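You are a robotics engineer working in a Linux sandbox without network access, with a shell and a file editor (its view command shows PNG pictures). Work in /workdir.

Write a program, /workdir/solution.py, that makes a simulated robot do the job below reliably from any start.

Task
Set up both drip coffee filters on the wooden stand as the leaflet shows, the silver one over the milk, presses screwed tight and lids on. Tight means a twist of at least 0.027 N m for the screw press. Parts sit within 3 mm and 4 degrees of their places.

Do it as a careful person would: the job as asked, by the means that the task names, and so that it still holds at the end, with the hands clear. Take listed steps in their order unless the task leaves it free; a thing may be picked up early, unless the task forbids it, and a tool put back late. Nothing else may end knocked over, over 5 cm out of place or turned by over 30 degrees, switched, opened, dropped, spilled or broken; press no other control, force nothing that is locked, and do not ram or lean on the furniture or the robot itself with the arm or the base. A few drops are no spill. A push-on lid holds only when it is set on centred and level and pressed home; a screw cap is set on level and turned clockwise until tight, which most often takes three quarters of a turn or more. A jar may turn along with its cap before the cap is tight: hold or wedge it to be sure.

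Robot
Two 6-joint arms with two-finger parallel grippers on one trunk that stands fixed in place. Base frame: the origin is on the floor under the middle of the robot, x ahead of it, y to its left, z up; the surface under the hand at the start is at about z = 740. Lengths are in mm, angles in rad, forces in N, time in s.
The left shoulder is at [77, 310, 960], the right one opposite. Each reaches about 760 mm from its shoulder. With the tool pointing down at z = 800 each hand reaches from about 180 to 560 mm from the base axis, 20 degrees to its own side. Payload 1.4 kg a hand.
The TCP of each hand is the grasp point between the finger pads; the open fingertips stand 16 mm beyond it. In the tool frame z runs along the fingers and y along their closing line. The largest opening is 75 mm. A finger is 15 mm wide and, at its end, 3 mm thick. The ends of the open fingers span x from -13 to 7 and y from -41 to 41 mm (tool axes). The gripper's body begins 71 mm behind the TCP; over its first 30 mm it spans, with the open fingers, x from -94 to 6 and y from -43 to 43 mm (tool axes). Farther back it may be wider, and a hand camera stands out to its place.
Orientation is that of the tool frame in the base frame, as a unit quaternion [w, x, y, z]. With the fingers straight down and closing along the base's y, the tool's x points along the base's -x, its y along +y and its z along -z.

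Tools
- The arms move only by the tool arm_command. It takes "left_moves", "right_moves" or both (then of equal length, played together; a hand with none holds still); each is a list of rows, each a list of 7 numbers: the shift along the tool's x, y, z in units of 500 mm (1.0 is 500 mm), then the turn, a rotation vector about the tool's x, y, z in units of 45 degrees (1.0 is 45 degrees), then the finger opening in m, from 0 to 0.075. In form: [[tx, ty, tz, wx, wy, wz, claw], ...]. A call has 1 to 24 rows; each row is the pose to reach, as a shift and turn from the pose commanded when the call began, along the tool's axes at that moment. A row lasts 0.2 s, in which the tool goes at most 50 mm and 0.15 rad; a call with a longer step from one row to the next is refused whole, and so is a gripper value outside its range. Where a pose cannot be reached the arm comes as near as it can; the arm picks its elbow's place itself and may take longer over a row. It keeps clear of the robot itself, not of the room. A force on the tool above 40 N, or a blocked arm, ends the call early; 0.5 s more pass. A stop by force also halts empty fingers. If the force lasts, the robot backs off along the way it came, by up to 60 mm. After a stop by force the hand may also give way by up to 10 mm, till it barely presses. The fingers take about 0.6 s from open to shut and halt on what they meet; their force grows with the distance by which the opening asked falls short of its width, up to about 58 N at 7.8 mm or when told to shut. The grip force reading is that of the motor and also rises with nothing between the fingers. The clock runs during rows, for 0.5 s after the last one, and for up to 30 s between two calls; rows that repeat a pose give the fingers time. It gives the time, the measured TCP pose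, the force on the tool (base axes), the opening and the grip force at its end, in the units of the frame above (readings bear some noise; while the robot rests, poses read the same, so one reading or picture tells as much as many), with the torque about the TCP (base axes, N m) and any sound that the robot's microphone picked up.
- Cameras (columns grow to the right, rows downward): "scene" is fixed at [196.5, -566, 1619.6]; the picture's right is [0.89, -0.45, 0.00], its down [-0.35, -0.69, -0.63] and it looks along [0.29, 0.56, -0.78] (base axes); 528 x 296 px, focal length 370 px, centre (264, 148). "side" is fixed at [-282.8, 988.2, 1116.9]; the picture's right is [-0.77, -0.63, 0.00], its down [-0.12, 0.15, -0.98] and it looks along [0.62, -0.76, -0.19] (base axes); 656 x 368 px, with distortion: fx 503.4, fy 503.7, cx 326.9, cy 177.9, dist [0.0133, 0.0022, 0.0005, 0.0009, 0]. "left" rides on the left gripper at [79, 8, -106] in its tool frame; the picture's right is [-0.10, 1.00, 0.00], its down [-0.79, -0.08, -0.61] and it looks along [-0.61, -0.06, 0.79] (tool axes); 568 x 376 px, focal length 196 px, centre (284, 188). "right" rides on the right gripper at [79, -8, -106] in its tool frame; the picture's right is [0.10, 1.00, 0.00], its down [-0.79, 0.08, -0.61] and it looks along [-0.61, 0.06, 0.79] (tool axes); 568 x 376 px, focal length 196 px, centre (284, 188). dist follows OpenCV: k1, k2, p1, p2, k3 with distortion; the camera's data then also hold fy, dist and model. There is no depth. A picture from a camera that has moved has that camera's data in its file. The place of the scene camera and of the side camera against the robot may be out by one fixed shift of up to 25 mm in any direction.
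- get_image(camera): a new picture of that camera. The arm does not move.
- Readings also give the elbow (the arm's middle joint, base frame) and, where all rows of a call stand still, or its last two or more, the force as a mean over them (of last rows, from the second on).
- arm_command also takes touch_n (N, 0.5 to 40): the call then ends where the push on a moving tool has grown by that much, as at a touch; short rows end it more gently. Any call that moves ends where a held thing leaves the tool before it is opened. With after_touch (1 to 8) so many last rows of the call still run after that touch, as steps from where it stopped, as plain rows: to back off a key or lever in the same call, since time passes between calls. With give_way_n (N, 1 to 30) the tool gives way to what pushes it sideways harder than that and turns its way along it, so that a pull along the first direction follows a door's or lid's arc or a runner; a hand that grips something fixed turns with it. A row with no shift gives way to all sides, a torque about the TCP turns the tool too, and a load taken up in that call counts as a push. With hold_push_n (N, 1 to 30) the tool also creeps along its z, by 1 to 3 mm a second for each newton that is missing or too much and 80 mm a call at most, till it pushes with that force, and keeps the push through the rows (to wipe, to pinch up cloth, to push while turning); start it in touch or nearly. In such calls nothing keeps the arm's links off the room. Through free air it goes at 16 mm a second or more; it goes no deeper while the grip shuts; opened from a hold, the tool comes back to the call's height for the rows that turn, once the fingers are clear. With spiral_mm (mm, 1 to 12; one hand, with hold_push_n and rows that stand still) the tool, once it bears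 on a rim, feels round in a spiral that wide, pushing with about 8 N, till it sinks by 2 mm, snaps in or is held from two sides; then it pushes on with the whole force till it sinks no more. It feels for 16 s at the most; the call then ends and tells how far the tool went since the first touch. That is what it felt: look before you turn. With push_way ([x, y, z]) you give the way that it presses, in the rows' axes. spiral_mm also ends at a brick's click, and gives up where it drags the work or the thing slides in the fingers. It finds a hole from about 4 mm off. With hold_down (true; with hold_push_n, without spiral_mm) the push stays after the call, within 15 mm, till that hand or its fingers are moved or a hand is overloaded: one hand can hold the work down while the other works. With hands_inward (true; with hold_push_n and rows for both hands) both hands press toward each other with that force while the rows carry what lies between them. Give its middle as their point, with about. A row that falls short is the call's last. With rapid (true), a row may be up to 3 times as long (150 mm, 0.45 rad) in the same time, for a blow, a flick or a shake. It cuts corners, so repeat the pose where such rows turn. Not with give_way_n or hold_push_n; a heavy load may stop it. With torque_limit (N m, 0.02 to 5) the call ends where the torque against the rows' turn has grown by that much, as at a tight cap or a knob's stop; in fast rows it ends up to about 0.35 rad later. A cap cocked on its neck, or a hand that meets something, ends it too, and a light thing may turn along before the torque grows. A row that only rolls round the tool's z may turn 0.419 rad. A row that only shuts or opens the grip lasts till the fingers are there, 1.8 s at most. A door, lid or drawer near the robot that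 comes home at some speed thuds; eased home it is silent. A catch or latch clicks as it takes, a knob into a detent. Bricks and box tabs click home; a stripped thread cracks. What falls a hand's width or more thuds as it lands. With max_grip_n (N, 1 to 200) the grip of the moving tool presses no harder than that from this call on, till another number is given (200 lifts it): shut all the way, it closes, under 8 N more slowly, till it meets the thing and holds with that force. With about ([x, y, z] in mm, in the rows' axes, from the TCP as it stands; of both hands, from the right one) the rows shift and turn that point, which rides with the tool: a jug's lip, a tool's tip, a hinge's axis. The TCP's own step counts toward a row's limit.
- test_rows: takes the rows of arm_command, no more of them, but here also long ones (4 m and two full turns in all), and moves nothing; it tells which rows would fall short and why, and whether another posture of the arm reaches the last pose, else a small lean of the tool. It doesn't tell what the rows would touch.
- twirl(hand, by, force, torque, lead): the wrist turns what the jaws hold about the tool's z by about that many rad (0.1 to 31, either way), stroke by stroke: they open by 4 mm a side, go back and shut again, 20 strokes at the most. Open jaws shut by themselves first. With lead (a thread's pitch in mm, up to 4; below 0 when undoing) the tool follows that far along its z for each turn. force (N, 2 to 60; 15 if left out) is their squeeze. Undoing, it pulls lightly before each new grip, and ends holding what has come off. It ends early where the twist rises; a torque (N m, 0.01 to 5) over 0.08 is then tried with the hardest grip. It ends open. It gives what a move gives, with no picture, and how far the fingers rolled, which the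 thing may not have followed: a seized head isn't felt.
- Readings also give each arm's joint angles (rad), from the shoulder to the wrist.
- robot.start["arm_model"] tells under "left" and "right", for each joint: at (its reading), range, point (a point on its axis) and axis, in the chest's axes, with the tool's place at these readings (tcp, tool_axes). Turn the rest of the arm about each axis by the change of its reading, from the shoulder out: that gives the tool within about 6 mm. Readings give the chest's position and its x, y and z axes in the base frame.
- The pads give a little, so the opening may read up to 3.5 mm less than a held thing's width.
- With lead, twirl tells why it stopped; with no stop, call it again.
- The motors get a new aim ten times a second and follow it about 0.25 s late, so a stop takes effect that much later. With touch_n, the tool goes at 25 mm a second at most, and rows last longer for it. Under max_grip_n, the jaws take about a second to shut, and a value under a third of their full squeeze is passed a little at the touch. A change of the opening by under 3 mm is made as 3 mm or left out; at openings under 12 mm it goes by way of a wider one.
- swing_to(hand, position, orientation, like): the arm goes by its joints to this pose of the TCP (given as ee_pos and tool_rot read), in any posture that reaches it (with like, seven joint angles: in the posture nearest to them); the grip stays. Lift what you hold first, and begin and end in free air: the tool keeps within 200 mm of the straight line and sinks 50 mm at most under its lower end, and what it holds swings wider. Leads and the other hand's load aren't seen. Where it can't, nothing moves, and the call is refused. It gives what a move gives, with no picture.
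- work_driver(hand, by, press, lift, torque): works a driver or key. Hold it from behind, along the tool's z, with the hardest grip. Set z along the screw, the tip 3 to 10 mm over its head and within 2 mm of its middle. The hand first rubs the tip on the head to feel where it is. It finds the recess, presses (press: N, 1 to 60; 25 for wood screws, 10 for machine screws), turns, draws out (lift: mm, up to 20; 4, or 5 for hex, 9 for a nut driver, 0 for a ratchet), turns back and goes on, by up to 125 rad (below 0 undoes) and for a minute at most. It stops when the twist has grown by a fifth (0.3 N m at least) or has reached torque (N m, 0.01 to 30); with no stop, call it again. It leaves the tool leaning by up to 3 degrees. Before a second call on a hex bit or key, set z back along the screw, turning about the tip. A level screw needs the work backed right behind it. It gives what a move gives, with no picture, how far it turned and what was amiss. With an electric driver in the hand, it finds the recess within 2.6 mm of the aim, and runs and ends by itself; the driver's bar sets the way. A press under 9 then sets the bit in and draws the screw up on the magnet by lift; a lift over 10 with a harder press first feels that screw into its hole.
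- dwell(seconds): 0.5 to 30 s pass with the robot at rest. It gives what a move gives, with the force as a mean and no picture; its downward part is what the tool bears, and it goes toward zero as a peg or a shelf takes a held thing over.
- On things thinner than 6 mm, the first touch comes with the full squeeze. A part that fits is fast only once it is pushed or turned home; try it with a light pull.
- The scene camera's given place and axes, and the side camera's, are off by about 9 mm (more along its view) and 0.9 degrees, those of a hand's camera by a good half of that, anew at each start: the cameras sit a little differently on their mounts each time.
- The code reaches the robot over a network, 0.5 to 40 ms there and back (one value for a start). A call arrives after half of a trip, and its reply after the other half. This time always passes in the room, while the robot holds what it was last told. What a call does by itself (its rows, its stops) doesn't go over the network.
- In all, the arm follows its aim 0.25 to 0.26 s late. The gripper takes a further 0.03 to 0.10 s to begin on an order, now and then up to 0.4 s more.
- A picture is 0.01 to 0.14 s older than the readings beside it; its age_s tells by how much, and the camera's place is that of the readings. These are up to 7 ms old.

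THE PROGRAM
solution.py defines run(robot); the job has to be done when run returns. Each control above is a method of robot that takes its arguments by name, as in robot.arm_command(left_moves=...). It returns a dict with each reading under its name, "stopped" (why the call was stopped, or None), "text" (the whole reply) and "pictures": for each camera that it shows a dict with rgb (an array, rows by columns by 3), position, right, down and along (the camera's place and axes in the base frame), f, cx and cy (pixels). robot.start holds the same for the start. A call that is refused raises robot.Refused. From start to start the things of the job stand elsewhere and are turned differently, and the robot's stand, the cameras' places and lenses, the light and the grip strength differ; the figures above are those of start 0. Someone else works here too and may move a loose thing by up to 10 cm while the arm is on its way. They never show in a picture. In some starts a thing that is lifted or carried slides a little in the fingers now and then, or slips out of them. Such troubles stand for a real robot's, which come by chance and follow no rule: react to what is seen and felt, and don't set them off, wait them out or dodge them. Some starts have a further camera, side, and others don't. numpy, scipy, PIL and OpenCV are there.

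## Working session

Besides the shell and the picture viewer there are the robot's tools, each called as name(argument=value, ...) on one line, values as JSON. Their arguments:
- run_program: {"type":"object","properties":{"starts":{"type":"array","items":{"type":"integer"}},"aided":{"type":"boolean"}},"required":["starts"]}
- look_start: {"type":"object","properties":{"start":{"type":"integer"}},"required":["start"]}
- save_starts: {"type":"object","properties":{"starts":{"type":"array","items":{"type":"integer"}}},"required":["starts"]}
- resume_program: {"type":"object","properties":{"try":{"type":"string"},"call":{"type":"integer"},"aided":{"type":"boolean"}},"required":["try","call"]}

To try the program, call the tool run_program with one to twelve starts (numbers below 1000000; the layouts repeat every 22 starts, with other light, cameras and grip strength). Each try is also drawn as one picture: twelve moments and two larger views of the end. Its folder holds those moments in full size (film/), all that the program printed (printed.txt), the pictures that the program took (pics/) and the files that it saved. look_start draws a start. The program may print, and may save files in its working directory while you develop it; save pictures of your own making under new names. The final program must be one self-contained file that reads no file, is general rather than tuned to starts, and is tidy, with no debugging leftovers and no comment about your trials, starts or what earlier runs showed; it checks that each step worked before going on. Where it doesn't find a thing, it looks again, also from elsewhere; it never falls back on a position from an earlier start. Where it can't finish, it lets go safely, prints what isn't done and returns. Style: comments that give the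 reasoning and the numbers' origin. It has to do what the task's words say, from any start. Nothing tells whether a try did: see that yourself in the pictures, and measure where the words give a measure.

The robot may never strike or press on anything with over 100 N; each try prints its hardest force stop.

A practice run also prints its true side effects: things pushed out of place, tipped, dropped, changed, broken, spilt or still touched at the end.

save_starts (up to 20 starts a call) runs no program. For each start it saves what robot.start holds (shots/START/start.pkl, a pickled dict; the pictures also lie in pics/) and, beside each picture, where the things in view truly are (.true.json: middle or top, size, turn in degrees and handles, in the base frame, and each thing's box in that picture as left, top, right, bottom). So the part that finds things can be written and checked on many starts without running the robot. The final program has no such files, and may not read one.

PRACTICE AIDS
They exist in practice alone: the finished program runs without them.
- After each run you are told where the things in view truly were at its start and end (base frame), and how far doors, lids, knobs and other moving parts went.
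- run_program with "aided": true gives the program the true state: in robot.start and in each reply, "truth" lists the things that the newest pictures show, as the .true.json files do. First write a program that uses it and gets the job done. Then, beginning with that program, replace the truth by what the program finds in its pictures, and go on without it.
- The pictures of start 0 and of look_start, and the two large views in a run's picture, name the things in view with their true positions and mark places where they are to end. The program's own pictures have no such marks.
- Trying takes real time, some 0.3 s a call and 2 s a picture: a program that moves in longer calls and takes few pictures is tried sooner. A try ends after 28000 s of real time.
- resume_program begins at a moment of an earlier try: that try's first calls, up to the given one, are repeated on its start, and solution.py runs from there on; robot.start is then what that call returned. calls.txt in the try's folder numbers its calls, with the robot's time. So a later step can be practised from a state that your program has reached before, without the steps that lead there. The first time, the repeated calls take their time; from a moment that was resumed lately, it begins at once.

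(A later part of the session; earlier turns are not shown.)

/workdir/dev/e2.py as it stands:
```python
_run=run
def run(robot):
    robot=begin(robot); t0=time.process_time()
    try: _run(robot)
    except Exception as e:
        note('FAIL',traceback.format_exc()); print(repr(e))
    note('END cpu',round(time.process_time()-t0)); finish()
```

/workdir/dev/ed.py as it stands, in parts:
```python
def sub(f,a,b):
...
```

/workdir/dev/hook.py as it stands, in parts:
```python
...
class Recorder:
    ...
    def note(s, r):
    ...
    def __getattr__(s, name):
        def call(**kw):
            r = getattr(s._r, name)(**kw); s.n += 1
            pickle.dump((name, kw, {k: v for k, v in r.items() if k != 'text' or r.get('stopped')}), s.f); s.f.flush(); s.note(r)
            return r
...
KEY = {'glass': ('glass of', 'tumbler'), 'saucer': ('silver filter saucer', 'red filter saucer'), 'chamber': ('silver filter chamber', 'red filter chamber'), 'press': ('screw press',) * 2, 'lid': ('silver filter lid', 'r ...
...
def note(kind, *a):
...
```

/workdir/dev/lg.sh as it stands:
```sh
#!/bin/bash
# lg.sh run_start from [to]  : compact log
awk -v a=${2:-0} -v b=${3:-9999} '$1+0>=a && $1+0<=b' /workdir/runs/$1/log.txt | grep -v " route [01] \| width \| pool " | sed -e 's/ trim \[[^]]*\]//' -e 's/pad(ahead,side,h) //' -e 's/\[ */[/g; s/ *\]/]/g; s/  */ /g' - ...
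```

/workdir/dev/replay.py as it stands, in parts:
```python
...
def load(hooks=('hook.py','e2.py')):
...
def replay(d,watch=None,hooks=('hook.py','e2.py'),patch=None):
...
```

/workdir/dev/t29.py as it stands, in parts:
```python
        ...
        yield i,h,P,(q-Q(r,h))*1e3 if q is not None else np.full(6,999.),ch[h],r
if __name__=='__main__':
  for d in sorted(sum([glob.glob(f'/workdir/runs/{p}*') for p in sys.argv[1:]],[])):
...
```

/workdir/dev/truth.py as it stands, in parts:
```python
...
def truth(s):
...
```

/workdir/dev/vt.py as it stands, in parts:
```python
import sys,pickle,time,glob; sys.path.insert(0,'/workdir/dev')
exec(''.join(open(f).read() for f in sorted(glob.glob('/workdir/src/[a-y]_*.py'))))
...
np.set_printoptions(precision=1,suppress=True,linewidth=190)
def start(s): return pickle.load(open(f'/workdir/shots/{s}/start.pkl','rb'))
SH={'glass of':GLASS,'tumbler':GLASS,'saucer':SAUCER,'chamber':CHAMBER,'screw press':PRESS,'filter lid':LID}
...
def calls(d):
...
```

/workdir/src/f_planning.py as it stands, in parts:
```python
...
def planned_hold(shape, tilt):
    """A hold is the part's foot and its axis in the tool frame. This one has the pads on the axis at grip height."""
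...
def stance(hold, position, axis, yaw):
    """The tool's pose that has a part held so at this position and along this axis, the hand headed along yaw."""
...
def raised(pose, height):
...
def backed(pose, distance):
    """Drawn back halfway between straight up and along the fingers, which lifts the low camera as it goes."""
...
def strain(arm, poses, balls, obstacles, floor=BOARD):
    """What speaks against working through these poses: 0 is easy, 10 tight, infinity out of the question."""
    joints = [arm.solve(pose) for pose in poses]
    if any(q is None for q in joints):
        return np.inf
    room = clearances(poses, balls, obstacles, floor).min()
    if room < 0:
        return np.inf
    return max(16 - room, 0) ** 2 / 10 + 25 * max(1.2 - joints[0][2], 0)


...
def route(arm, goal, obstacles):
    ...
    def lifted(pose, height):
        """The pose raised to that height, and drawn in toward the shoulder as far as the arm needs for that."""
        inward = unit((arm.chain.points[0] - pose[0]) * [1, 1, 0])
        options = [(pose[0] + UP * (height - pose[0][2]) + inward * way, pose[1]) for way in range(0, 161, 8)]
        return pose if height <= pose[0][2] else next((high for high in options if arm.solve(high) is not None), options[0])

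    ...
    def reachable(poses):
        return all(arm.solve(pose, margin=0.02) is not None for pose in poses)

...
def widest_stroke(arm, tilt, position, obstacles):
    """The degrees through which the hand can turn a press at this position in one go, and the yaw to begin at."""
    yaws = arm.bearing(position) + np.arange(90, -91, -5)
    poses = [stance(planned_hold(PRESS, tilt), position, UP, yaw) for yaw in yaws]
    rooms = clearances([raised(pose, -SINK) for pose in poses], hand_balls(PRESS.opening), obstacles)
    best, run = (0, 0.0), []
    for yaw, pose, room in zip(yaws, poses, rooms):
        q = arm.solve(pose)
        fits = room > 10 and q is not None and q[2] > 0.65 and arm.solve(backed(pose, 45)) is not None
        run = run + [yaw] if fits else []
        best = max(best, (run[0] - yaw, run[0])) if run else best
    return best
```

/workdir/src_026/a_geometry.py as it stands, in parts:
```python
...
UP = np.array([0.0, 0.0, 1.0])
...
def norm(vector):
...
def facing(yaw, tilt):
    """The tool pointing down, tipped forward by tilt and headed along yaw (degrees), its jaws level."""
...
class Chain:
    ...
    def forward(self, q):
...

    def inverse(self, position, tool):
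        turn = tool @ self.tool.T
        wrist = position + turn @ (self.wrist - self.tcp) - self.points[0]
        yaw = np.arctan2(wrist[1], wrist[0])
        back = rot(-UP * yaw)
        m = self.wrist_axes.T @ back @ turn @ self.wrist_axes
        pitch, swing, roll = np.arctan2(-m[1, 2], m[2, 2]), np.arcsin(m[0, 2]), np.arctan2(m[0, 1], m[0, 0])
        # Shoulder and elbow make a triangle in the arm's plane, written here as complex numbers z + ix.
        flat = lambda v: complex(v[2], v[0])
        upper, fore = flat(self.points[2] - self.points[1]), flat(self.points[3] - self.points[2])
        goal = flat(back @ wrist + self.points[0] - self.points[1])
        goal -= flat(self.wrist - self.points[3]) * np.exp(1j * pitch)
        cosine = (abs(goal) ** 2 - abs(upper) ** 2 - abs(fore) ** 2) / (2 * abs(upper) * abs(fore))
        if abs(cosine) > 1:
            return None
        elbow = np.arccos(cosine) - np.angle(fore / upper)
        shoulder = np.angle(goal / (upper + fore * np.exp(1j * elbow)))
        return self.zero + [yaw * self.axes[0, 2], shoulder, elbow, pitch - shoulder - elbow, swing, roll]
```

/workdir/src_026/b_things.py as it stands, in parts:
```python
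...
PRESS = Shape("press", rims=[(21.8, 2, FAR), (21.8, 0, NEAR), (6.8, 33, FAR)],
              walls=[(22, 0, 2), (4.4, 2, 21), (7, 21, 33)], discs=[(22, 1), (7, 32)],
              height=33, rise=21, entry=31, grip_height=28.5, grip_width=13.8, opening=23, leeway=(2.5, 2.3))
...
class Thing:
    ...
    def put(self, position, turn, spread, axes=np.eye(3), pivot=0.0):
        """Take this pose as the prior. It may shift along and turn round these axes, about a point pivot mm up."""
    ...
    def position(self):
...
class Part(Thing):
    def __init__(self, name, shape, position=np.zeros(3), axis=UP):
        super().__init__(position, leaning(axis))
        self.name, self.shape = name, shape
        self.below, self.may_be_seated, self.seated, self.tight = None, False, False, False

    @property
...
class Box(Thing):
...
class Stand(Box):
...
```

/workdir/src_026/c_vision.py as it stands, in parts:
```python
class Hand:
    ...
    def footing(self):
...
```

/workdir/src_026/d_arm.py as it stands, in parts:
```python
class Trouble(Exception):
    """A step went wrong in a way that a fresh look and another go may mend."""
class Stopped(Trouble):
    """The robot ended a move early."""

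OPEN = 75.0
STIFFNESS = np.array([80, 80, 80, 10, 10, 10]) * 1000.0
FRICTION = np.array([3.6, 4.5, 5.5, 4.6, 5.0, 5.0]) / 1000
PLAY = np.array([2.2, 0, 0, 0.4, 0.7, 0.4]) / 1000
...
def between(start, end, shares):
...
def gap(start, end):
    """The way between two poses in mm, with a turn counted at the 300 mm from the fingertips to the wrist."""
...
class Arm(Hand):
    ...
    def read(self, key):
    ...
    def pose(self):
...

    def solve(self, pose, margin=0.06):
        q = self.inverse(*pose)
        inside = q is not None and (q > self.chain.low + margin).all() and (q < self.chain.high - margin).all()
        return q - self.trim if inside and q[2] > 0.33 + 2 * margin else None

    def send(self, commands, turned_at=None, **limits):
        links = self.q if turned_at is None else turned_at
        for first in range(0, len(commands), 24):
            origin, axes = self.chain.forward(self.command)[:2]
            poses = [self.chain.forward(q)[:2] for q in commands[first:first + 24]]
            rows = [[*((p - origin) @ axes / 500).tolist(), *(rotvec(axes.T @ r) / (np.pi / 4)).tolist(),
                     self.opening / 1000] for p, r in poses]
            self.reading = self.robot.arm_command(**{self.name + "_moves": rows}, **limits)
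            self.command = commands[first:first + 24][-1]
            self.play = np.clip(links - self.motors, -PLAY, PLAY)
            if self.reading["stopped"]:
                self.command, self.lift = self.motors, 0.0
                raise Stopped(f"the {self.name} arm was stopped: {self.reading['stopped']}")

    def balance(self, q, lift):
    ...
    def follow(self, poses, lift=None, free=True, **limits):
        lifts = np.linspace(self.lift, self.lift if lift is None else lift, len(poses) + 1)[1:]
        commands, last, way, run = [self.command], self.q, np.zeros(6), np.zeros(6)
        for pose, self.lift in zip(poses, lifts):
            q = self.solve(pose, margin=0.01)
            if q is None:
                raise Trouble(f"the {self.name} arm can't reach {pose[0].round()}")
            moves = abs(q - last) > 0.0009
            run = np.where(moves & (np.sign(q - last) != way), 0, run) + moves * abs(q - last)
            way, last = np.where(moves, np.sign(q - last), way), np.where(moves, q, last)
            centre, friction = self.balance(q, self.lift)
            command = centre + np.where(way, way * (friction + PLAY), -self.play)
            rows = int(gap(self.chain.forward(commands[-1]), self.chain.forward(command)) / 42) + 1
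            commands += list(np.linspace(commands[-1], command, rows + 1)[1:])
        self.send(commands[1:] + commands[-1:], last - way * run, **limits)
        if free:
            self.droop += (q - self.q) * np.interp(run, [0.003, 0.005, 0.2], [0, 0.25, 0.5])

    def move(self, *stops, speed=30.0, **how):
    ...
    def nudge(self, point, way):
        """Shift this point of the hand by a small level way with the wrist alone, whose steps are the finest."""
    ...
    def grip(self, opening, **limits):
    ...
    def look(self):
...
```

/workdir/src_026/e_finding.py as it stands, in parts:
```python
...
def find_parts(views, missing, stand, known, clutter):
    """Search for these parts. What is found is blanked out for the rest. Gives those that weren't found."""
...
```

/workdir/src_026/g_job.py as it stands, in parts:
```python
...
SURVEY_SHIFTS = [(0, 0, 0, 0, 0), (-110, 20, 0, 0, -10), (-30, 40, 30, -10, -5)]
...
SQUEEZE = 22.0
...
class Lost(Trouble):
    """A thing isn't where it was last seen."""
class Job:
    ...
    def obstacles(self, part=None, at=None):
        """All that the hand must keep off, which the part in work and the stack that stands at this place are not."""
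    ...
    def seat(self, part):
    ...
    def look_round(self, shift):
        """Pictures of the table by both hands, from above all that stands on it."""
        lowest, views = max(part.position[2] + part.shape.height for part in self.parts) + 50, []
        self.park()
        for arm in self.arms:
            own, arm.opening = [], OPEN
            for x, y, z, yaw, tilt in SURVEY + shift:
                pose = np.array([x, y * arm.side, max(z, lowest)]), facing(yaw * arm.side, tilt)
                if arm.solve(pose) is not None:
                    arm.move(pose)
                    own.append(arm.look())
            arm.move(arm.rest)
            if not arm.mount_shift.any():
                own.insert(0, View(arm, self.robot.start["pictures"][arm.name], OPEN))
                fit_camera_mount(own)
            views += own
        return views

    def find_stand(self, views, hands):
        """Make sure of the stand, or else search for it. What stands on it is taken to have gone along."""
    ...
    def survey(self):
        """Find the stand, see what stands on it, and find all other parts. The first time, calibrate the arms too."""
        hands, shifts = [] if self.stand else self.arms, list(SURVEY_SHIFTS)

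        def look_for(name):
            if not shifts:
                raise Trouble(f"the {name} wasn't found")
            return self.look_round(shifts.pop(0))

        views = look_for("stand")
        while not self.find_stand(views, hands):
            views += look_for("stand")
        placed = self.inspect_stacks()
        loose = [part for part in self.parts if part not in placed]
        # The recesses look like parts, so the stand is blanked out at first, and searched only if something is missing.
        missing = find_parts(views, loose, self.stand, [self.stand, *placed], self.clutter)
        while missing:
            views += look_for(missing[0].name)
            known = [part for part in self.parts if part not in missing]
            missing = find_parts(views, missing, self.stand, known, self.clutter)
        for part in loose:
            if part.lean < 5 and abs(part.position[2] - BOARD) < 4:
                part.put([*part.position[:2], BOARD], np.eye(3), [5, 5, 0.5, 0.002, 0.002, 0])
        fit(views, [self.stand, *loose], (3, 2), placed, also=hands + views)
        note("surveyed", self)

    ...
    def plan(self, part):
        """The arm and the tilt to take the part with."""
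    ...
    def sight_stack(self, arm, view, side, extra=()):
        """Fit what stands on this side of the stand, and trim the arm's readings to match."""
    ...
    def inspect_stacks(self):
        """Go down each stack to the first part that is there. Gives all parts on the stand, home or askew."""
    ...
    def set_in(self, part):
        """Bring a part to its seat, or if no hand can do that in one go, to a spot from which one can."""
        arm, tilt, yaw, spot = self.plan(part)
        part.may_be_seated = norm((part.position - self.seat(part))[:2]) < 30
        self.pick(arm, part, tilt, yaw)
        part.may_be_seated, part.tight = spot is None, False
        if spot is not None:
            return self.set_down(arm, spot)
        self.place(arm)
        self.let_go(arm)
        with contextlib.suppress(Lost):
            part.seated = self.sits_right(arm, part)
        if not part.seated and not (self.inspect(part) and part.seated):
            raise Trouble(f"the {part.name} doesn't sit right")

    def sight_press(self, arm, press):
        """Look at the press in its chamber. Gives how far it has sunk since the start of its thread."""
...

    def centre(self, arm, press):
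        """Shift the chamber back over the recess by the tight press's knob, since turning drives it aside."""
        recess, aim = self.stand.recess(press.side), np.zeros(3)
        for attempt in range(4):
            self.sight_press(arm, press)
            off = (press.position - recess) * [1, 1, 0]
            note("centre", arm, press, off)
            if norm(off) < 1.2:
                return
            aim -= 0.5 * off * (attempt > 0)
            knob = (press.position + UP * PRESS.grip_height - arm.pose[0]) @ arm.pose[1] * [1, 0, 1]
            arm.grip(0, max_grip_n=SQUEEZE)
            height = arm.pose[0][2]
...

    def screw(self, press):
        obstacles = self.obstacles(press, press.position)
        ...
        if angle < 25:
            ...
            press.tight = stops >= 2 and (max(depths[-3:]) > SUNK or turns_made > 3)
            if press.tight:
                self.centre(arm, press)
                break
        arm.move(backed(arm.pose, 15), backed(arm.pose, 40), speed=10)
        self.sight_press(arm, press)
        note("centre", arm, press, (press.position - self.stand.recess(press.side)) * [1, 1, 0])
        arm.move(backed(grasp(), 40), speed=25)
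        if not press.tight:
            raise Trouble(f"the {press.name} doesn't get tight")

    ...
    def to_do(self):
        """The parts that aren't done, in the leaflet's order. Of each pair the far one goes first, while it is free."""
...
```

```bash
cd /workdir && for s in 32 33 35 36 37 39 40; do grep " screw " runs/026_start$s/log.txt | cut -d' ' -f3- | tr '\n' ';'; echo; done;  for s in 22 23 24 25 27 28 29 31; do grep " screw " runs/025_start$s/log.txt | cut -d' ' -f3- | tr '\n' ';'; echo; done; W=150 dev/lg.sh 026_start33 | grep -A12 "stroke True" | head -60
```

```text
screw 100.0 26.864456852323443 35 right;screw 150 26.05713208088497 10 right;
screw 90.0 -30.844913214536582 40 left;screw 150 33.98626857556944 10 right;
screw 110.0 -23.407859150177973 35 left;screw 130.0 33.14462953379905 30 right;
screw 95.0 31.325427551584596 30 right;screw 120.0 -25.322122146846752 25 left;
screw 140.0 29.957164604789583 25 right;screw 140.0 29.783037857612555 25 right;screw 150 -32.25841704635014 10 left;
screw 100.0 24.764239864356142 35 right;screw 140.0 34.997693566796414 25 right;
screw 150.0 32.24703469284336 25 right;screw 150 -33.95979382257751 10 left;
screw 100.0 29.398564215984734 30 right;screw 150 38.77758025122557 10 right;screw 150 38.646980594719906 10 right;
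screw 150 -25.00296845060194 10 left;screw 150 -39.67949342181121 10 left;
screw 50.0 27.629138760783135 40 right;screw 130.0 33.01753195271168 25 right;
screw 110.0 -25.3832083451153 35 left;screw 150 -34.92168174738598 15 left;
screw 120.0 -32.53665977590345 25 left;screw 150.0 26.59923287337432 25 right;
screw 120.0 -24.52783789865763 25 left;screw 130.0 31.373123380620797 30 right;
screw 120.0 -28.93281187475093 30 left;screw 150 -39.87285624467039 10 left;
screw 90.0 30.233129247616787 35 right;screw 150.0 39.66580142592851 20 right;
475 735s stroke True Tz -0.03 F [0.6 -1.2 1.3] w 13.6
480 741s press a0.79/0.87 sunk 4.3 true 4 rel 73.0 ch -17.0 [550.0, 10.0, 861.0] 0
480 741s knob miss [-0.3 2. -2.5]
484 748s stroke True Tz -0.01 F [-1.2 0.9 -0.8] w 13.4
488 751s press a0.80/0.69 sunk 4.4 true 4 rel 66.0 ch -16.0 [549.0, 10.0, 861.0] 0
488 751s centre [-0.1 2.9] true (array([-1.6, 2.5]), 861.0, 0)
494 760s lifted 2.7 [-0.9 0.3 -132.7]
498 763s press a0.85/0.81 sunk 4.6 true 4 rel 66.0 ch -18.0 [549.0, 6.0, 861.0] 0
498 763s centre [0.3 1.] true (array([-1.6, -1.5]), 861.0, 0)
500 765s press a0.72/0.84 sunk 4.4 true 4 rel 66.0 ch -18.0 [549.0, 6.0, 861.0] 0
500 765s centre [-0.4 -0.2] true (array([-1.6, -1.5]), 861.0, 0)
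501 768s plan red press [(0.1, 0.2, 'right', 30), (0.1, 0.2, 'right', 30), (inf, 0.2, 'left', 30)]
502 773s route -44 1
504 776s sight a0.90 [-0.2 -2.2 0.9] t0/0
506 778s sight a0.87 [-0.4 -2.4 1.2] t0/0
508 780s sight a0.79 [-0.4 -2.4 1.4] t0/0
--
691 1134s stroke True Tz -0.03 F [-1. -0.4 0.9] w 13.4
695 1136s press a0.61/0.72 sunk 3.6 true 4 rel 286.0 ch 34.0 [443.0, -39.0, 861.0] 0
695 1136s knob miss [-1.4 -2.2 1.1]
699 1141s stroke True Tz 0.0 F [-0.4 0.7 -0.2] w 13.4
703 1144s press a0.60/0.81 sunk 3.9 true 4 rel 281.0 ch 32.0 [443.0, -40.0, 861.0] 0
703 1144s centre [3. -2.9] true (array([3.6, -2.5]), 861.0, 0)
709 1151s lifted 2.9 [-1.3 0.8 -133.1]
713 1154s press a0.52/0.78 sunk 4.0 true 4 rel 281.0 ch 32.0 [442.0, -37.0, 861.0] 0
713 1154s centre [2.6 -0.5] true (array([2.6, 0.5]), 861.0, 0)
719 1161s lifted 2.1 [-2. 2. -132.6]
723 1164s press a0.53/0.75 sunk 4.1 true 4 rel 281.0 ch 32.0 [442.0, -37.0, 861.0] 0
723 1164s centre [2.5 0.1] true (array([2.6, 0.5]), 861.0, 0)
729 1173s lifted 2.7 [-1.8 1.2 -132.5]
733 1176s press a0.69/0.76 sunk 4.0 true 4 rel 281.0 ch 36.0 [442.0, -40.0, 861.0] 0
733 1176s centre [1.9 -2.5] true (array([2.6, -2.5]), 861.0, 0)
739 1183s lifted 8.1 [-1.6 1.7 -138.3]
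```

```bash
cd /workdir && cat > /tmp/e1.py <<'E'
import sys; sys.path.insert(0,'/workdir/dev')
from ed import *
sub('a_geometry.py','''    def inverse(self, position, tool):
''','''    def inverse(self, position, tool, bend=(-np.inf, np.inf)):
        """The joint angles for this pose, or for the nearest one with the elbow's angle inside of bend."""
''')
sub('a_geometry.py','''        if abs(cosine) > 1:
            return None
        elbow = np.arccos(cosine) - np.angle(fore / upper)
''','''        elbow = np.clip(np.arccos(np.clip(cosine, -1, 1)) - np.angle(fore / upper), *(bend - self.zero[2]))
''')
sub('c_vision.py','''    def inverse(self, position, tool):
        turn, shift = self.footing()
        q = self.chain.inverse((position - shift) @ turn, turn.T @ tool)
        return None if q is None else q - self.error.value[:6]
''','''    def inverse(self, position, tool, **limits):
        turn, shift = self.footing()
        return self.chain.inverse((position - shift) @ turn, turn.T @ tool, **limits) - self.error.value[:6]
''')
between('d_arm.py','    def solve(self, pose','    def send(','''    def reaches(self, pose, margin=0.06):
        q = self.inverse(*pose)
        inside = (q > self.chain.low + margin).all() and (q < self.chain.high - margin).all()
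        return inside and ELBOW[0] + 2 * margin < q[2] < ELBOW[1] - margin

    def joints_for(self, pose):
        """The readings at which the hand comes nearest to this pose."""
        q = np.clip(self.inverse(*pose, bend=ELBOW), self.chain.low + 0.01, self.chain.high - 0.01)
        if gap(self.forward(q), pose) > 25:
            raise Trouble(f"the {self.name} arm can't reach {pose[0].round()}")
        return q - self.trim

''')
sub('d_arm.py','''            if self.reading["stopped"]:
                self.command, self.lift = self.motors, 0.0
                raise Stopped(f"the {self.name} arm was stopped: {self.reading['stopped']}")
''','''            # The motors trail their command by 0.1 rad at the most, unless the robot has cut a row short.
            if self.reading["stopped"] or abs(self.command - self.motors).max() > 0.14:
                self.command, self.lift = self.motors, 0.0
                raise Stopped(f"the {self.name} arm was stopped: {self.reading['stopped'] or 'it fell short'}")

    def start_afresh(self):
        """Rows count from the robot's last command, which a stop leaves unknown. A swing on the spot sets it anew."""
        command = self.motors
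        self.reading = self.robot.swing_to(hand=self.name, position=self.read("ee_pos").tolist(),
                                           orientation=self.read("tool_rot").tolist(),
                                           like=self.read("joint angles").tolist())
        self.command, self.droop = command, np.zeros(6)
''')
sub('d_arm.py','''            q = self.solve(pose, margin=0.01)
            if q is None:
                raise Trouble(f"the {self.name} arm can't reach {pose[0].round()}")
''','''            q = self.joints_for(pose)
''')
sub('d_arm.py','''OPEN = 75.0
''','''OPEN = 75.0
ELBOW = np.array([0.33, 2.72])
''')
sub('f_planning.py','''    joints = [arm.solve(pose) for pose in poses]
    if any(q is None for q in joints):
        return np.inf
''','''    if not all(map(arm.reaches, poses)):
        return np.inf
''')
sub('f_planning.py','25 * max(1.2 - joints[0][2], 0)','25 * max(1.2 - arm.inverse(*poses[0])[2], 0)')
sub('f_planning.py','next((high for high in options if arm.solve(high) is not None), options[0])','next(filter(arm.reaches, options), options[0])')
sub('f_planning.py','all(arm.solve(pose, margin=0.02) is not None for pose in poses)','all(arm.reaches(pose, margin=0.02) or gap(start, pose) < 20 for pose in poses)')
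sub('f_planning.py','''        q = arm.solve(pose)
        fits = room > 10 and q is not None and q[2] > 0.65 and arm.solve(backed(pose, 45)) is not None
''','''        fits = room > 10 and arm.reaches(pose) and arm.reaches(backed(pose, 45)) and arm.inverse(*pose)[2] > 0.65
''')
sub('g_job.py','if arm.solve(pose) is not None:','if arm.reaches(pose):')
E
python /tmp/e1.py; grep -n "solve(" src/*.py; python - <<'E'
import sys; sys.path.insert(0,'/workdir/dev'); import vt
from vt import *
C=vt.calls('026_start34')
import inspect
r=C[0][2]
print(r['left_tool_rot'], r['left_ee_pos'], r['left_joint angles'])
r=[c for c in C if c[0]=='arm_command'][30][2]
print({k:v for k,v in r.items() if k not in('truth','pictures')})
E
grep -l swing_to dev/*.py
```

```text
src/c_vision.py:166:        step = np.linalg.solve(normal, -gradient)
src/d_arm.py:138:        step[3:5] = np.linalg.solve(np.cross(axes, point - points)[3:5, :2].T, way[:2])
src/g_job.py:500:            ways = [pose for pose in (backed(arm.pose, 50), backed(arm.pose, 20)) if arm.solve(pose, 0.02) is not None]
[-0.003, -0.002, 1.0, 0.004] [278.9, 441.1, 962.1] [-0.489, 0.103, 0.0, 1.789, 1.25, 1.58, -0.483]
{'stopped': None, 'time_s': 94.5, 'left_ee_pos': [270.1, 452.7, 960.3], 'left_tool_rot': [0.088, -0.002, 0.996, 0.001], 'left_contact_force': [-0.6, 0.4, -0.1], 'left_wrist_torque': [0.0, -0.04, 0.01], 'left_grip_width': 74.9, 'left_gripper_force': 0.1, 'left_joint angles': [-0.597, -0.044, 0.0, 1.929, 1.108, 1.473, -0.586], 'left_elbow': [67.0, 304.9, 1224.0], 'right_ee_pos': [309.1, 2.0, 839.1], 'right_tool_rot': [0.579, -0.232, 0.769, 0.139], 'right_contact_force': [-0.5, -0.5, -1.1], 'right_wrist_torque': [0.0, 0.0, 0.02], 'right_grip_width': 55.0, 'right_gripper_force': 18.1, 'right_joint angles': [1.086, 0.435, 0.0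, 2.709, -1.23, 2.1, 0.122], 'right_elbow': [120.8, -183.9, 1199.1], "right joints allow a turn about the tool's z of": [0.349, -1.396], 'chest position': [0.0, -0.0, 960.0], 'chest axes': [[1.0, 0.0, 0.0], [0.0, 1.0, 0.0], [0.0, 0.0, 1.0]]}
dev/exp2.py
dev/exp3.py
dev/exp4.py
```

```bash
cd /workdir && ls dev | tr '\n' ' '; grep -l "\.plan(" dev/*.py; cat dev/snap.py; cat dev/t28.py
```

```text
ba.pkl base0.py base1.py base2.py build.sh cal0.pkl cal13.pkl cal5.pkl cal9.pkl calib.py cand.pkl e1.py e2.py e3.py ed.py ends.py exp1.py exp2.py exp3.py exp4.py exp5.py exp6.py exp7.py f1.pkl f2.pkl fing.pkl fing.py fing2.py fitarm.py fitarm2.py hook.py id1.py id2.py kin.py lg.sh lib5.py m1.pkl m2.pkl mksnaps.py mont.py ov.py play.pkl poses.pkl replay.py show.py snap.py sol020.py sv.py t1.py t10.py t11.py t12.py t12b.py t13.py t14.py t15.py t16.py t17.py t18.py t19.py t2.py t20.py t21.py t22.py t23.py t24.py t25.py t26.py t27.py t28.py t29.py t3.py t4.py t5.py t6.py t7.py t8.py t9.py truth.py vt.py dev/sol020.py
dev/t12.py
"""cases(run, kinds) -> (name, n, J, arm, part, truth lookup); the job is in the state just before that look"""
import sys,pickle,numpy as np
sys.path.insert(0,'/workdir/dev')
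import replay,vt
m=replay.load(hooks=('hook.py',)); m._dump=lambda *a:None; m.note=lambda *a:None
np.set_printoptions(precision=1,suppress=True,linewidth=190)
def cases(d,kinds,shapes=None,ns=None):
    C=vt.calls(d)
    class R:
        start=C[0][2]
        def get_image(s,camera): return C[s.n][2]
    r=R(); m.G['r']=r; J=m.Job(r)
    for name,n,ai,pi,S in vt.calls(f'/workdir/runs/{d}/snaps.pkl'):
        if name not in kinds or n>=len(C) or ns and n not in ns: continue
        J.stand=m.Stand([0,0],0); J.clutter=[m.Box([0,0],0,c['half'],c['top']) for c in S['clutter']]
        for t,s in zip([J.stand]+J.parts+J.clutter,[S['stand']]+S['parts']+S['clutter']):
            t.put(s['position'],s['turn'],np.zeros(6)); t.__dict__.update({k:s[k] for k in ('seated','tight','may_be_seated') if k in s})
        for a,s in zip(J.arms,S['arms']):
            a.error.value[:]=s['value']; a.__dict__.update({k:v for k,v in s.items() if k!='value'}); a.held=None if s['held'] is None else J.parts[s['held']]
            a.reading=next(C[i][2] for i in range(n,-1,-1) if C[i][0]!='get_image')
        m.G.update(S['gauge']); r.n=n; r.seen=[t for t in C[n][2].get('truth',[]) if 'size' in t]
        arm=J.arms[ai]; part=arm.held if pi is None else J.parts[pi]
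        if shapes is None or part.shape.name in shapes: yield name,n,J,arm,part
def rel(J,arm,part):
    """(mine, true) offsets from the seat in the hand's heading"""
    t=m.true_of(part); u=m.true_of(part.below or J.stand); Y=m.rot(m.UP*np.arctan2(-arm.pose[1][0,1],arm.pose[1][1,1]))
    mine=(part.position-(part.below.position if part.below else J.stand.recess(part.side)))*[1,1,0]@Y+m.UP*(part.position[2]-J.seat(part)[2])
    if not(t and u): return mine,None
    c=np.array(u['centre'],float)
    if part.below is None:
        d=m.rot(m.UP*np.radians(u['yaw']))[:,0]*60; c=min(c+d,c-d,key=lambda p:m.norm(p[:2]-t['centre'][:2]))
    return mine,(np.array(t['centre'])-c)*[1,1,0]@Y+m.UP*(t['centre'][2]-part.shape.height/2-J.seat(part)[2])
"""routes from the start poses to the rest pose"""
from snap import *
import glob
for p in sorted(glob.glob('/workdir/shots/*/start.pkl')):
    class R: start=pickle.load(open(p,'rb'))
    J=m.Job(R())
    for a in J.arms:
        if not a.parked:
            S=m.route(a,a.rest,J.obstacles()); print(p[15:17],a.name,len(S),min(s[0][2] for s in S).round(),end=' | ')
```

```bash
cd /workdir && cat dev/replay.py; cat dev/truth.py; cat > dev/t30.py <<'E'
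"""dry planning on true layouts (nominal arms): plan of each step, stroke width"""
import sys,pickle; sys.path.insert(0,'/workdir/dev')
import replay,numpy as np,glob,json
from truth import truth
m=replay.load(hooks=('hook.py',)); m._dump=lambda *a:None; m.note=lambda *a:None
def build(s):
    class R: start=pickle.load(open(f'/workdir/shots/{s}/start.pkl','rb'))
    J=m.Job(R()); T=truth(s); T=list(T.values()) if isinstance(T,dict) else T
    st=[t for t in T if 'stand' in t['name']][0]; y=np.radians(st['yaw']); y+=np.pi*(np.sin(y)<0)
    J.stand=m.Stand(st['centre'][:2],y)
    for t in T:
        if 'trug' in t['name']: J.clutter=[m.Box(t['centre'][:2],np.radians(t['yaw']),m.TRUG_HALF+a,b) for a,b in ((8,825),(-20,860))]
    for p in J.parts:
        c=[t for t in T if m.KEY[p.shape.name][p.side<0] in t['name'] and (p.shape is not m.PRESS or t['centre'][1]*p.side>0)]
        if not c: return None
        p.put([*c[0]['centre'][:2],748],np.eye(3),np.zeros(6))
    return J
if __name__=='__main__':
  for s in map(int,sys.argv[1:]):
    J=build(s); o=[]
    if J is None: print(s,'incomplete'); continue
    try:
      while J.to_do():
        p=J.to_do()[0]
        if p.seated:
            opt=[(*m.widest_stroke(a,t,p.position,J.obstacles(p,p.position)),t,a) for a in J.arms for t in range(10,51,5)]
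            b=max(opt,key=lambda o:min(o[0],150)/(1+(o[2]/42)**4)); o.append('S%d/%d'%(b[0],b[2])); p.tight=True; continue
        a,t,y,spot=J.plan(p); o.append(p.shape.name[0]+a.name[0]+str(t)+('>' if spot is not None else ''))
        p.put(J.seat(p) if spot is None else spot,np.eye(3),np.zeros(6)); p.seated=spot is None
        if len(o)>30: break
    except m.Trouble as e: o.append(str(e))
    print(s,*o,flush=True)
E
(python dev/t30.py 0 1 2 3 4 5 6 7 8 9 10 > /tmp/a.txt 2>&1 & python dev/t30.py 11 12 13 14 15 16 17 18 19 20 21 > /tmp/b.txt 2>&1; wait); cat /tmp/a.txt /tmp/b.txt
```

```text
"""Replay a recorded run through the current code: replay(dir, hookfile, watch)"""
import sys,os,pickle,glob,tempfile
sys.path.insert(0,'/workdir/dev')
import vt
class End(BaseException): pass
class Fake:
    class Refused(Exception): pass
    def __init__(s,C): s.C=C; s.start=C[0][2]; s.i=0
    def __getattr__(s,name):
        def call(**kw):
            if s.i+1>=len(s.C): raise End(f'ended at {s.i+1}')
            if s.C[s.i+1][0]!=name: raise End(f'diverged at {s.i+1} {name}')
            s.i+=1; return s.C[s.i][2]
        return call
def load(hooks=('hook.py','e2.py')):
    os.chdir(tempfile.mkdtemp()); ns={'__name__':'sol'}
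    import types; m=types.ModuleType('sol'); sys.modules['sol']=m; ns=m.__dict__
    exec(''.join(open(f).read() for f in sorted(glob.glob('/workdir/src/[a-y]_*.py'))+['/workdir/dev/'+h for h in hooks]),ns)
    ns['pickle']=types.SimpleNamespace(dump=lambda *a:None)
    return m
def replay(d,watch=None,hooks=('hook.py','e2.py'),patch=None):
    m=load(hooks); R=Fake(vt.calls(d)); old=m.note
    if patch: patch(m)
    def note(*a):
        old(*a)
        if watch: watch(m,R.i,*a)
    m.note=note
    try: m.run(R)
    except End as e: print(e)
    return m,open('log.txt').read()
def shots(d,W,kinds=None,r=75,size=500,hooks=('hook.py','e2.py')):
    """overlay pictures at the given call numbers (also where the program failed)"""
    from vt import crop,overlay
    ims={}; last={}
    def patch(m):
        old=m.Arm.look
        def look(s): last['v']=old(s); last['n']=s.robot.n; last['arm']=s; return last['v']
        m.Arm.look=look
    def watch(m,i,kind,*a):
        if i in W and last.get('n')==i and 'job' in m.G:
            J=m.G['job']; v=last['v']; T=[t for t in J.things() if m.norm(t.position-v.position)<170]
            ims[i]=crop(overlay(v,T,4),v,v.position+v.tool@[0,0,30],r,4,size)
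            if i==max(W) and kind not in('hold','width'): raise End('done')
    m,log=replay(d,watch,hooks,patch); return [ims[k] for k in sorted(ims)],log
import json,glob
def truth(s):
    th={}
    for f in glob.glob(f'/workdir/shots/{s}/pics/000_*.true.json'):
        for t in json.load(open(f))['things']:
            th[(t['name'],tuple(t['centre']))]=t
    return list(th.values())
0 gr40 gl35 sl40 sr30 cr35 cl35 pr45 S100/30 pl45 S180/10 lr35 ll30
1 gl45 gr40 sr40 sl30 cl35 cr30 pl30 S150/20 pr40 S150/15 ll30 lr30
2 gl50 gr35 sr45 sl30 cl50 cr50 pl50 S40/40 pr30 S120/25 ll50 lr30
3 gl45 gr55 sr45 sl30 cl35 cr45 pl40 S120/35 pr40 S180/10 ll35 lr30
4 gl40 gr55 sr50 sl40 cl45 cr50 pl45 S80/40 pr30 S120/30 ll45 lr30
5 gl30 gr50 sr30 sl35 cl30 cr30 pl35 S140/25 pr45 S180/10 ll30 lr30
6 gl45 gr30 sr45 sl35 cl30 cr40 pl30 S140/25 pr30 S110/25 ll30 lr30
7 gl45 gr35 sr40 sl30 cl30 cr40 pl30 S120/30 pr30 S180/10 ll30 lr30
8 gr50 gl30 sl30 sr40 cr35 cl30 pr30 S130/25 pl50 S180/10 lr30 ll30
9 gr35 gl45 sl40 sr30 cr45 cl40 pr40 S90/35 pl30 S150/10 lr40 ll30
10 gl50 gr35 sr35 sl35 cl45 cr30 pl50 S90/35 pr30 S180/10 ll50 lr30
11 gl35 gr55 sr40 sl30 cl40 cr50 pl40 S100/40 pr30 S150/10 ll40 lr30
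12 gr50 gl40 sr50 sr30 cr40 cl35 pr40 S80/35 pl30 S130/25 lr45 ll30
13 gl35 gr45 sl50 sl30 cl35 cr45 pl35 S100/30 pr30 S110/25 ll35 lr30
14 gr30 gl30 sl40 sr45 cr40 cl40 pr35 S90/30 pl35 S130/25 lr35 ll30
15 gr40 gl35 sl30 sr30 cr50 cl40 pr30 S150/25 pl35 S180/10 lr30 ll30
16 gr40 gl30 sr45 sr30 cr45 cl45 pr45 S120/35 pl35 S180/10 lr35 ll35
17 gr45 gl40 sr40 sr30 cr40 cl30 pr40 S110/30 pl30 S160/10 lr35 ll30
18 gr50 gl30 sl30 sr30 cr30 cl40 pr30 S130/25 pl30 S180/10 lr30 ll30
19 gr30 gl45 sl35 sr40 cr35 cl30 pr35 S110/30 pl30 S145/15 lr35 ll30
20 gr40 gl45 sl40 sr30 cr50 cl30 pr45 S90/40 pl35 S160/15 lr45 ll30
21 gl35 gr55 sr45 sl30 cl40 cr40 pl40 S100/40 pr30 S140/25 ll40 lr30
```

```bash
cd /workdir && cat > /tmp/e2.py <<'E'
import sys; sys.path.insert(0,'/workdir/dev')
from ed import *
sub('d_arm.py','if gap(self.forward(q), pose) > 25:','if gap(self.forward(q), pose) > 50:')
between('g_job.py','    def centre(self, arm, press):','    def screw(','''    def centre(self, arm, press, tilt, yaws):
        """Turning drives each part to the edge of its play, 4 mm in all. Jaws that close over the recess slide them back."""
        recess, chamber, hold = self.stand.recess(press.side), press.below, planned_hold(PRESS, tilt)
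        for _ in range(5):
            self.sight_stack(arm, arm.look(), press.side)
            way = (recess - chamber.position) * [1, 1, 0]
            note("centre", arm, press, -way)
            if norm(way) < 1.2:
                return
            yaw = max(yaws, key=lambda yaw: abs(facing(yaw, 0)[:, 1] @ way))
            across = facing(yaw, 0)[:, 1] * np.sign(facing(yaw, 0)[:, 1] @ way)
            knob = np.array([*chamber.position[:2], press.position[2]])
            goal = stance(hold, knob + across * min(way @ across, 2.5), UP, yaw)
            arm.move(raised(arm.pose, 14), speed=8)
            arm.move(raised(goal, 14))
            self.sight_stack(arm, arm.look(), press.side)
            arm.move(goal, speed=6)
            for _ in range(4):
                self.sight_stack(arm, arm.look(), press.side)
                # The gripped chamber lines up with the jaws, so it's their plane at its foot that counts.
                foot = arm.pose[0] + arm.pose[1] @ (hold[0] - hold[1] * (knob - chamber.position)[2])
                miss = (recess - foot) @ across + 0.3
                note("jaws", round(miss, 1), across, (arm.pose[0] - goal[0])[2].round(1))
                if abs(miss) < 0.7:
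                    break
                arm.nudge(foot, across * miss)
            arm.grip(0, max_grip_n=SQUEEZE)
            arm.grip(PRESS.opening)

''')
sub('g_job.py','''            if press.tight:
                self.centre(arm, press)
                break
        arm.move(backed(arm.pose, 15), backed(arm.pose, 40), speed=10)
        self.sight_press(arm, press)
        note("centre", arm, press, (press.position - self.stand.recess(press.side)) * [1, 1, 0])
''','''            if press.tight:
                with contextlib.suppress(Lost):
                    self.centre(arm, press, tilt, yaw + np.linspace(-angle / 2, angle / 2, 13))
                break
        arm.move(backed(arm.pose, 15), backed(arm.pose, 40), speed=10)
        self.sight_press(arm, press)
        note("centre", arm, press, (press.position - self.stand.recess(press.side)) * [1, 1, 0])
''')
sub('g_job.py','''            ways = [pose for pose in (backed(arm.pose, 50), backed(arm.pose, 20)) if arm.solve(pose, 0.02) is not None]
            arm.move(*ways[:1] or [arm.pose], speed=12)
''','''            arm.move(backed(arm.pose, 15), backed(arm.pose, 50), speed=12)
''')
sub('g_job.py','''            own, arm.opening = [], OPEN
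''','''            own, arm.opening = [], OPEN
            with contextlib.suppress(self.robot.Refused):
                arm.start_afresh()
''')
# unfound parts don't block the others
between('g_job.py','        while missing:\n','        for part in loose:\n            if part.lean','''        while missing and shifts:
            views += self.look_round(shifts.pop(0))
            known = [part for part in self.parts if part not in missing]
            missing = find_parts(views, missing, self.stand, known, self.clutter)
        # What is still missing may be hidden by a part that is taken before it.
        loose = [part for part in loose if part not in missing]
        for part in self.parts:
            part.found = part not in missing
''')
between('g_job.py','        def look_for(name):','        placed = self.inspect_stacks()','''        views = self.look_round(shifts.pop(0))
        while not self.find_stand(views, hands):
            if not shifts:
                raise Trouble("the stand wasn't found")
            views += self.look_round(shifts.pop(0))
''')
sub('g_job.py','''list(SURVEY_SHIFTS)

''','''list(SURVEY_SHIFTS)
''')
sub('g_job.py','''        arm, tilt, yaw, spot = self.plan(part)
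''','''        if not part.found:
            raise Lost(f"the {part.name} wasn't found")
        arm, tilt, yaw, spot = self.plan(part)
''')
sub('b_things.py','''        self.below, self.may_be_seated, self.seated, self.tight = None, False, False, False
''','''        self.below = None
        self.found = self.may_be_seated = self.seated = self.tight = False
''')
E
python /tmp/e2.py && python - <<'E'
s=open('/workdir/dev/hook.py').read()
s=s.replace("{k: v for k, v in r.items() if k != 'text' or r.get('stopped')}","{k: (v[:1500] if k == 'text' else v) for k, v in r.items()}")
open('/workdir/dev/hook.py','w').write(s)
E
sed -n 78,104p src/g_job.py; dev/build.sh dev/hook.py dev/e2.py; df -h /workdir | tail -1; du -sh runs
```

```text
            note("stand", round(self.stand.agreement, 2))
            if self.stand.agreement > 0.55:
                return True
        stand = calibrate(views, hands)
        if stand is None:
            return False
        # Side 1 is the left one, or once work has begun, the one that was.
        if stand.turn[:, 0] @ (self.stand.turn[:, 0] if self.stand else [0, 1, 0]) < 0:
            stand.put(stand.position, rot(UP * np.pi) @ stand.turn, [20, 20, 0, 0, 0, 0.1])
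        self.stand, self.clutter = stand, find_trug(views)
        for part in self.parts:
            if part.seated:
                part.put(self.seat(part), np.eye(3), np.zeros(6))
        return True

    def survey(self):
        """Find the stand, see what stands on it, and find all other parts. The first time, calibrate the arms too."""
        hands, shifts = [] if self.stand else self.arms, list(SURVEY_SHIFTS)
        views = self.look_round(shifts.pop(0))
        while not self.find_stand(views, hands):
            if not shifts:
                raise Trouble("the stand wasn't found")
            views += self.look_round(shifts.pop(0))
        placed = self.inspect_stacks()
        loose = [part for part in self.parts if part not in placed]
        # The recesses look like parts, so the stand is blanked out at first, and searched only if something is missing.
        missing = find_parts(views, loose, self.stand, [self.stand, *placed], self.clutter)
1696 solution.py
/dev/vda        252G  8.8G   73G  11% /
7.1G	runs
```

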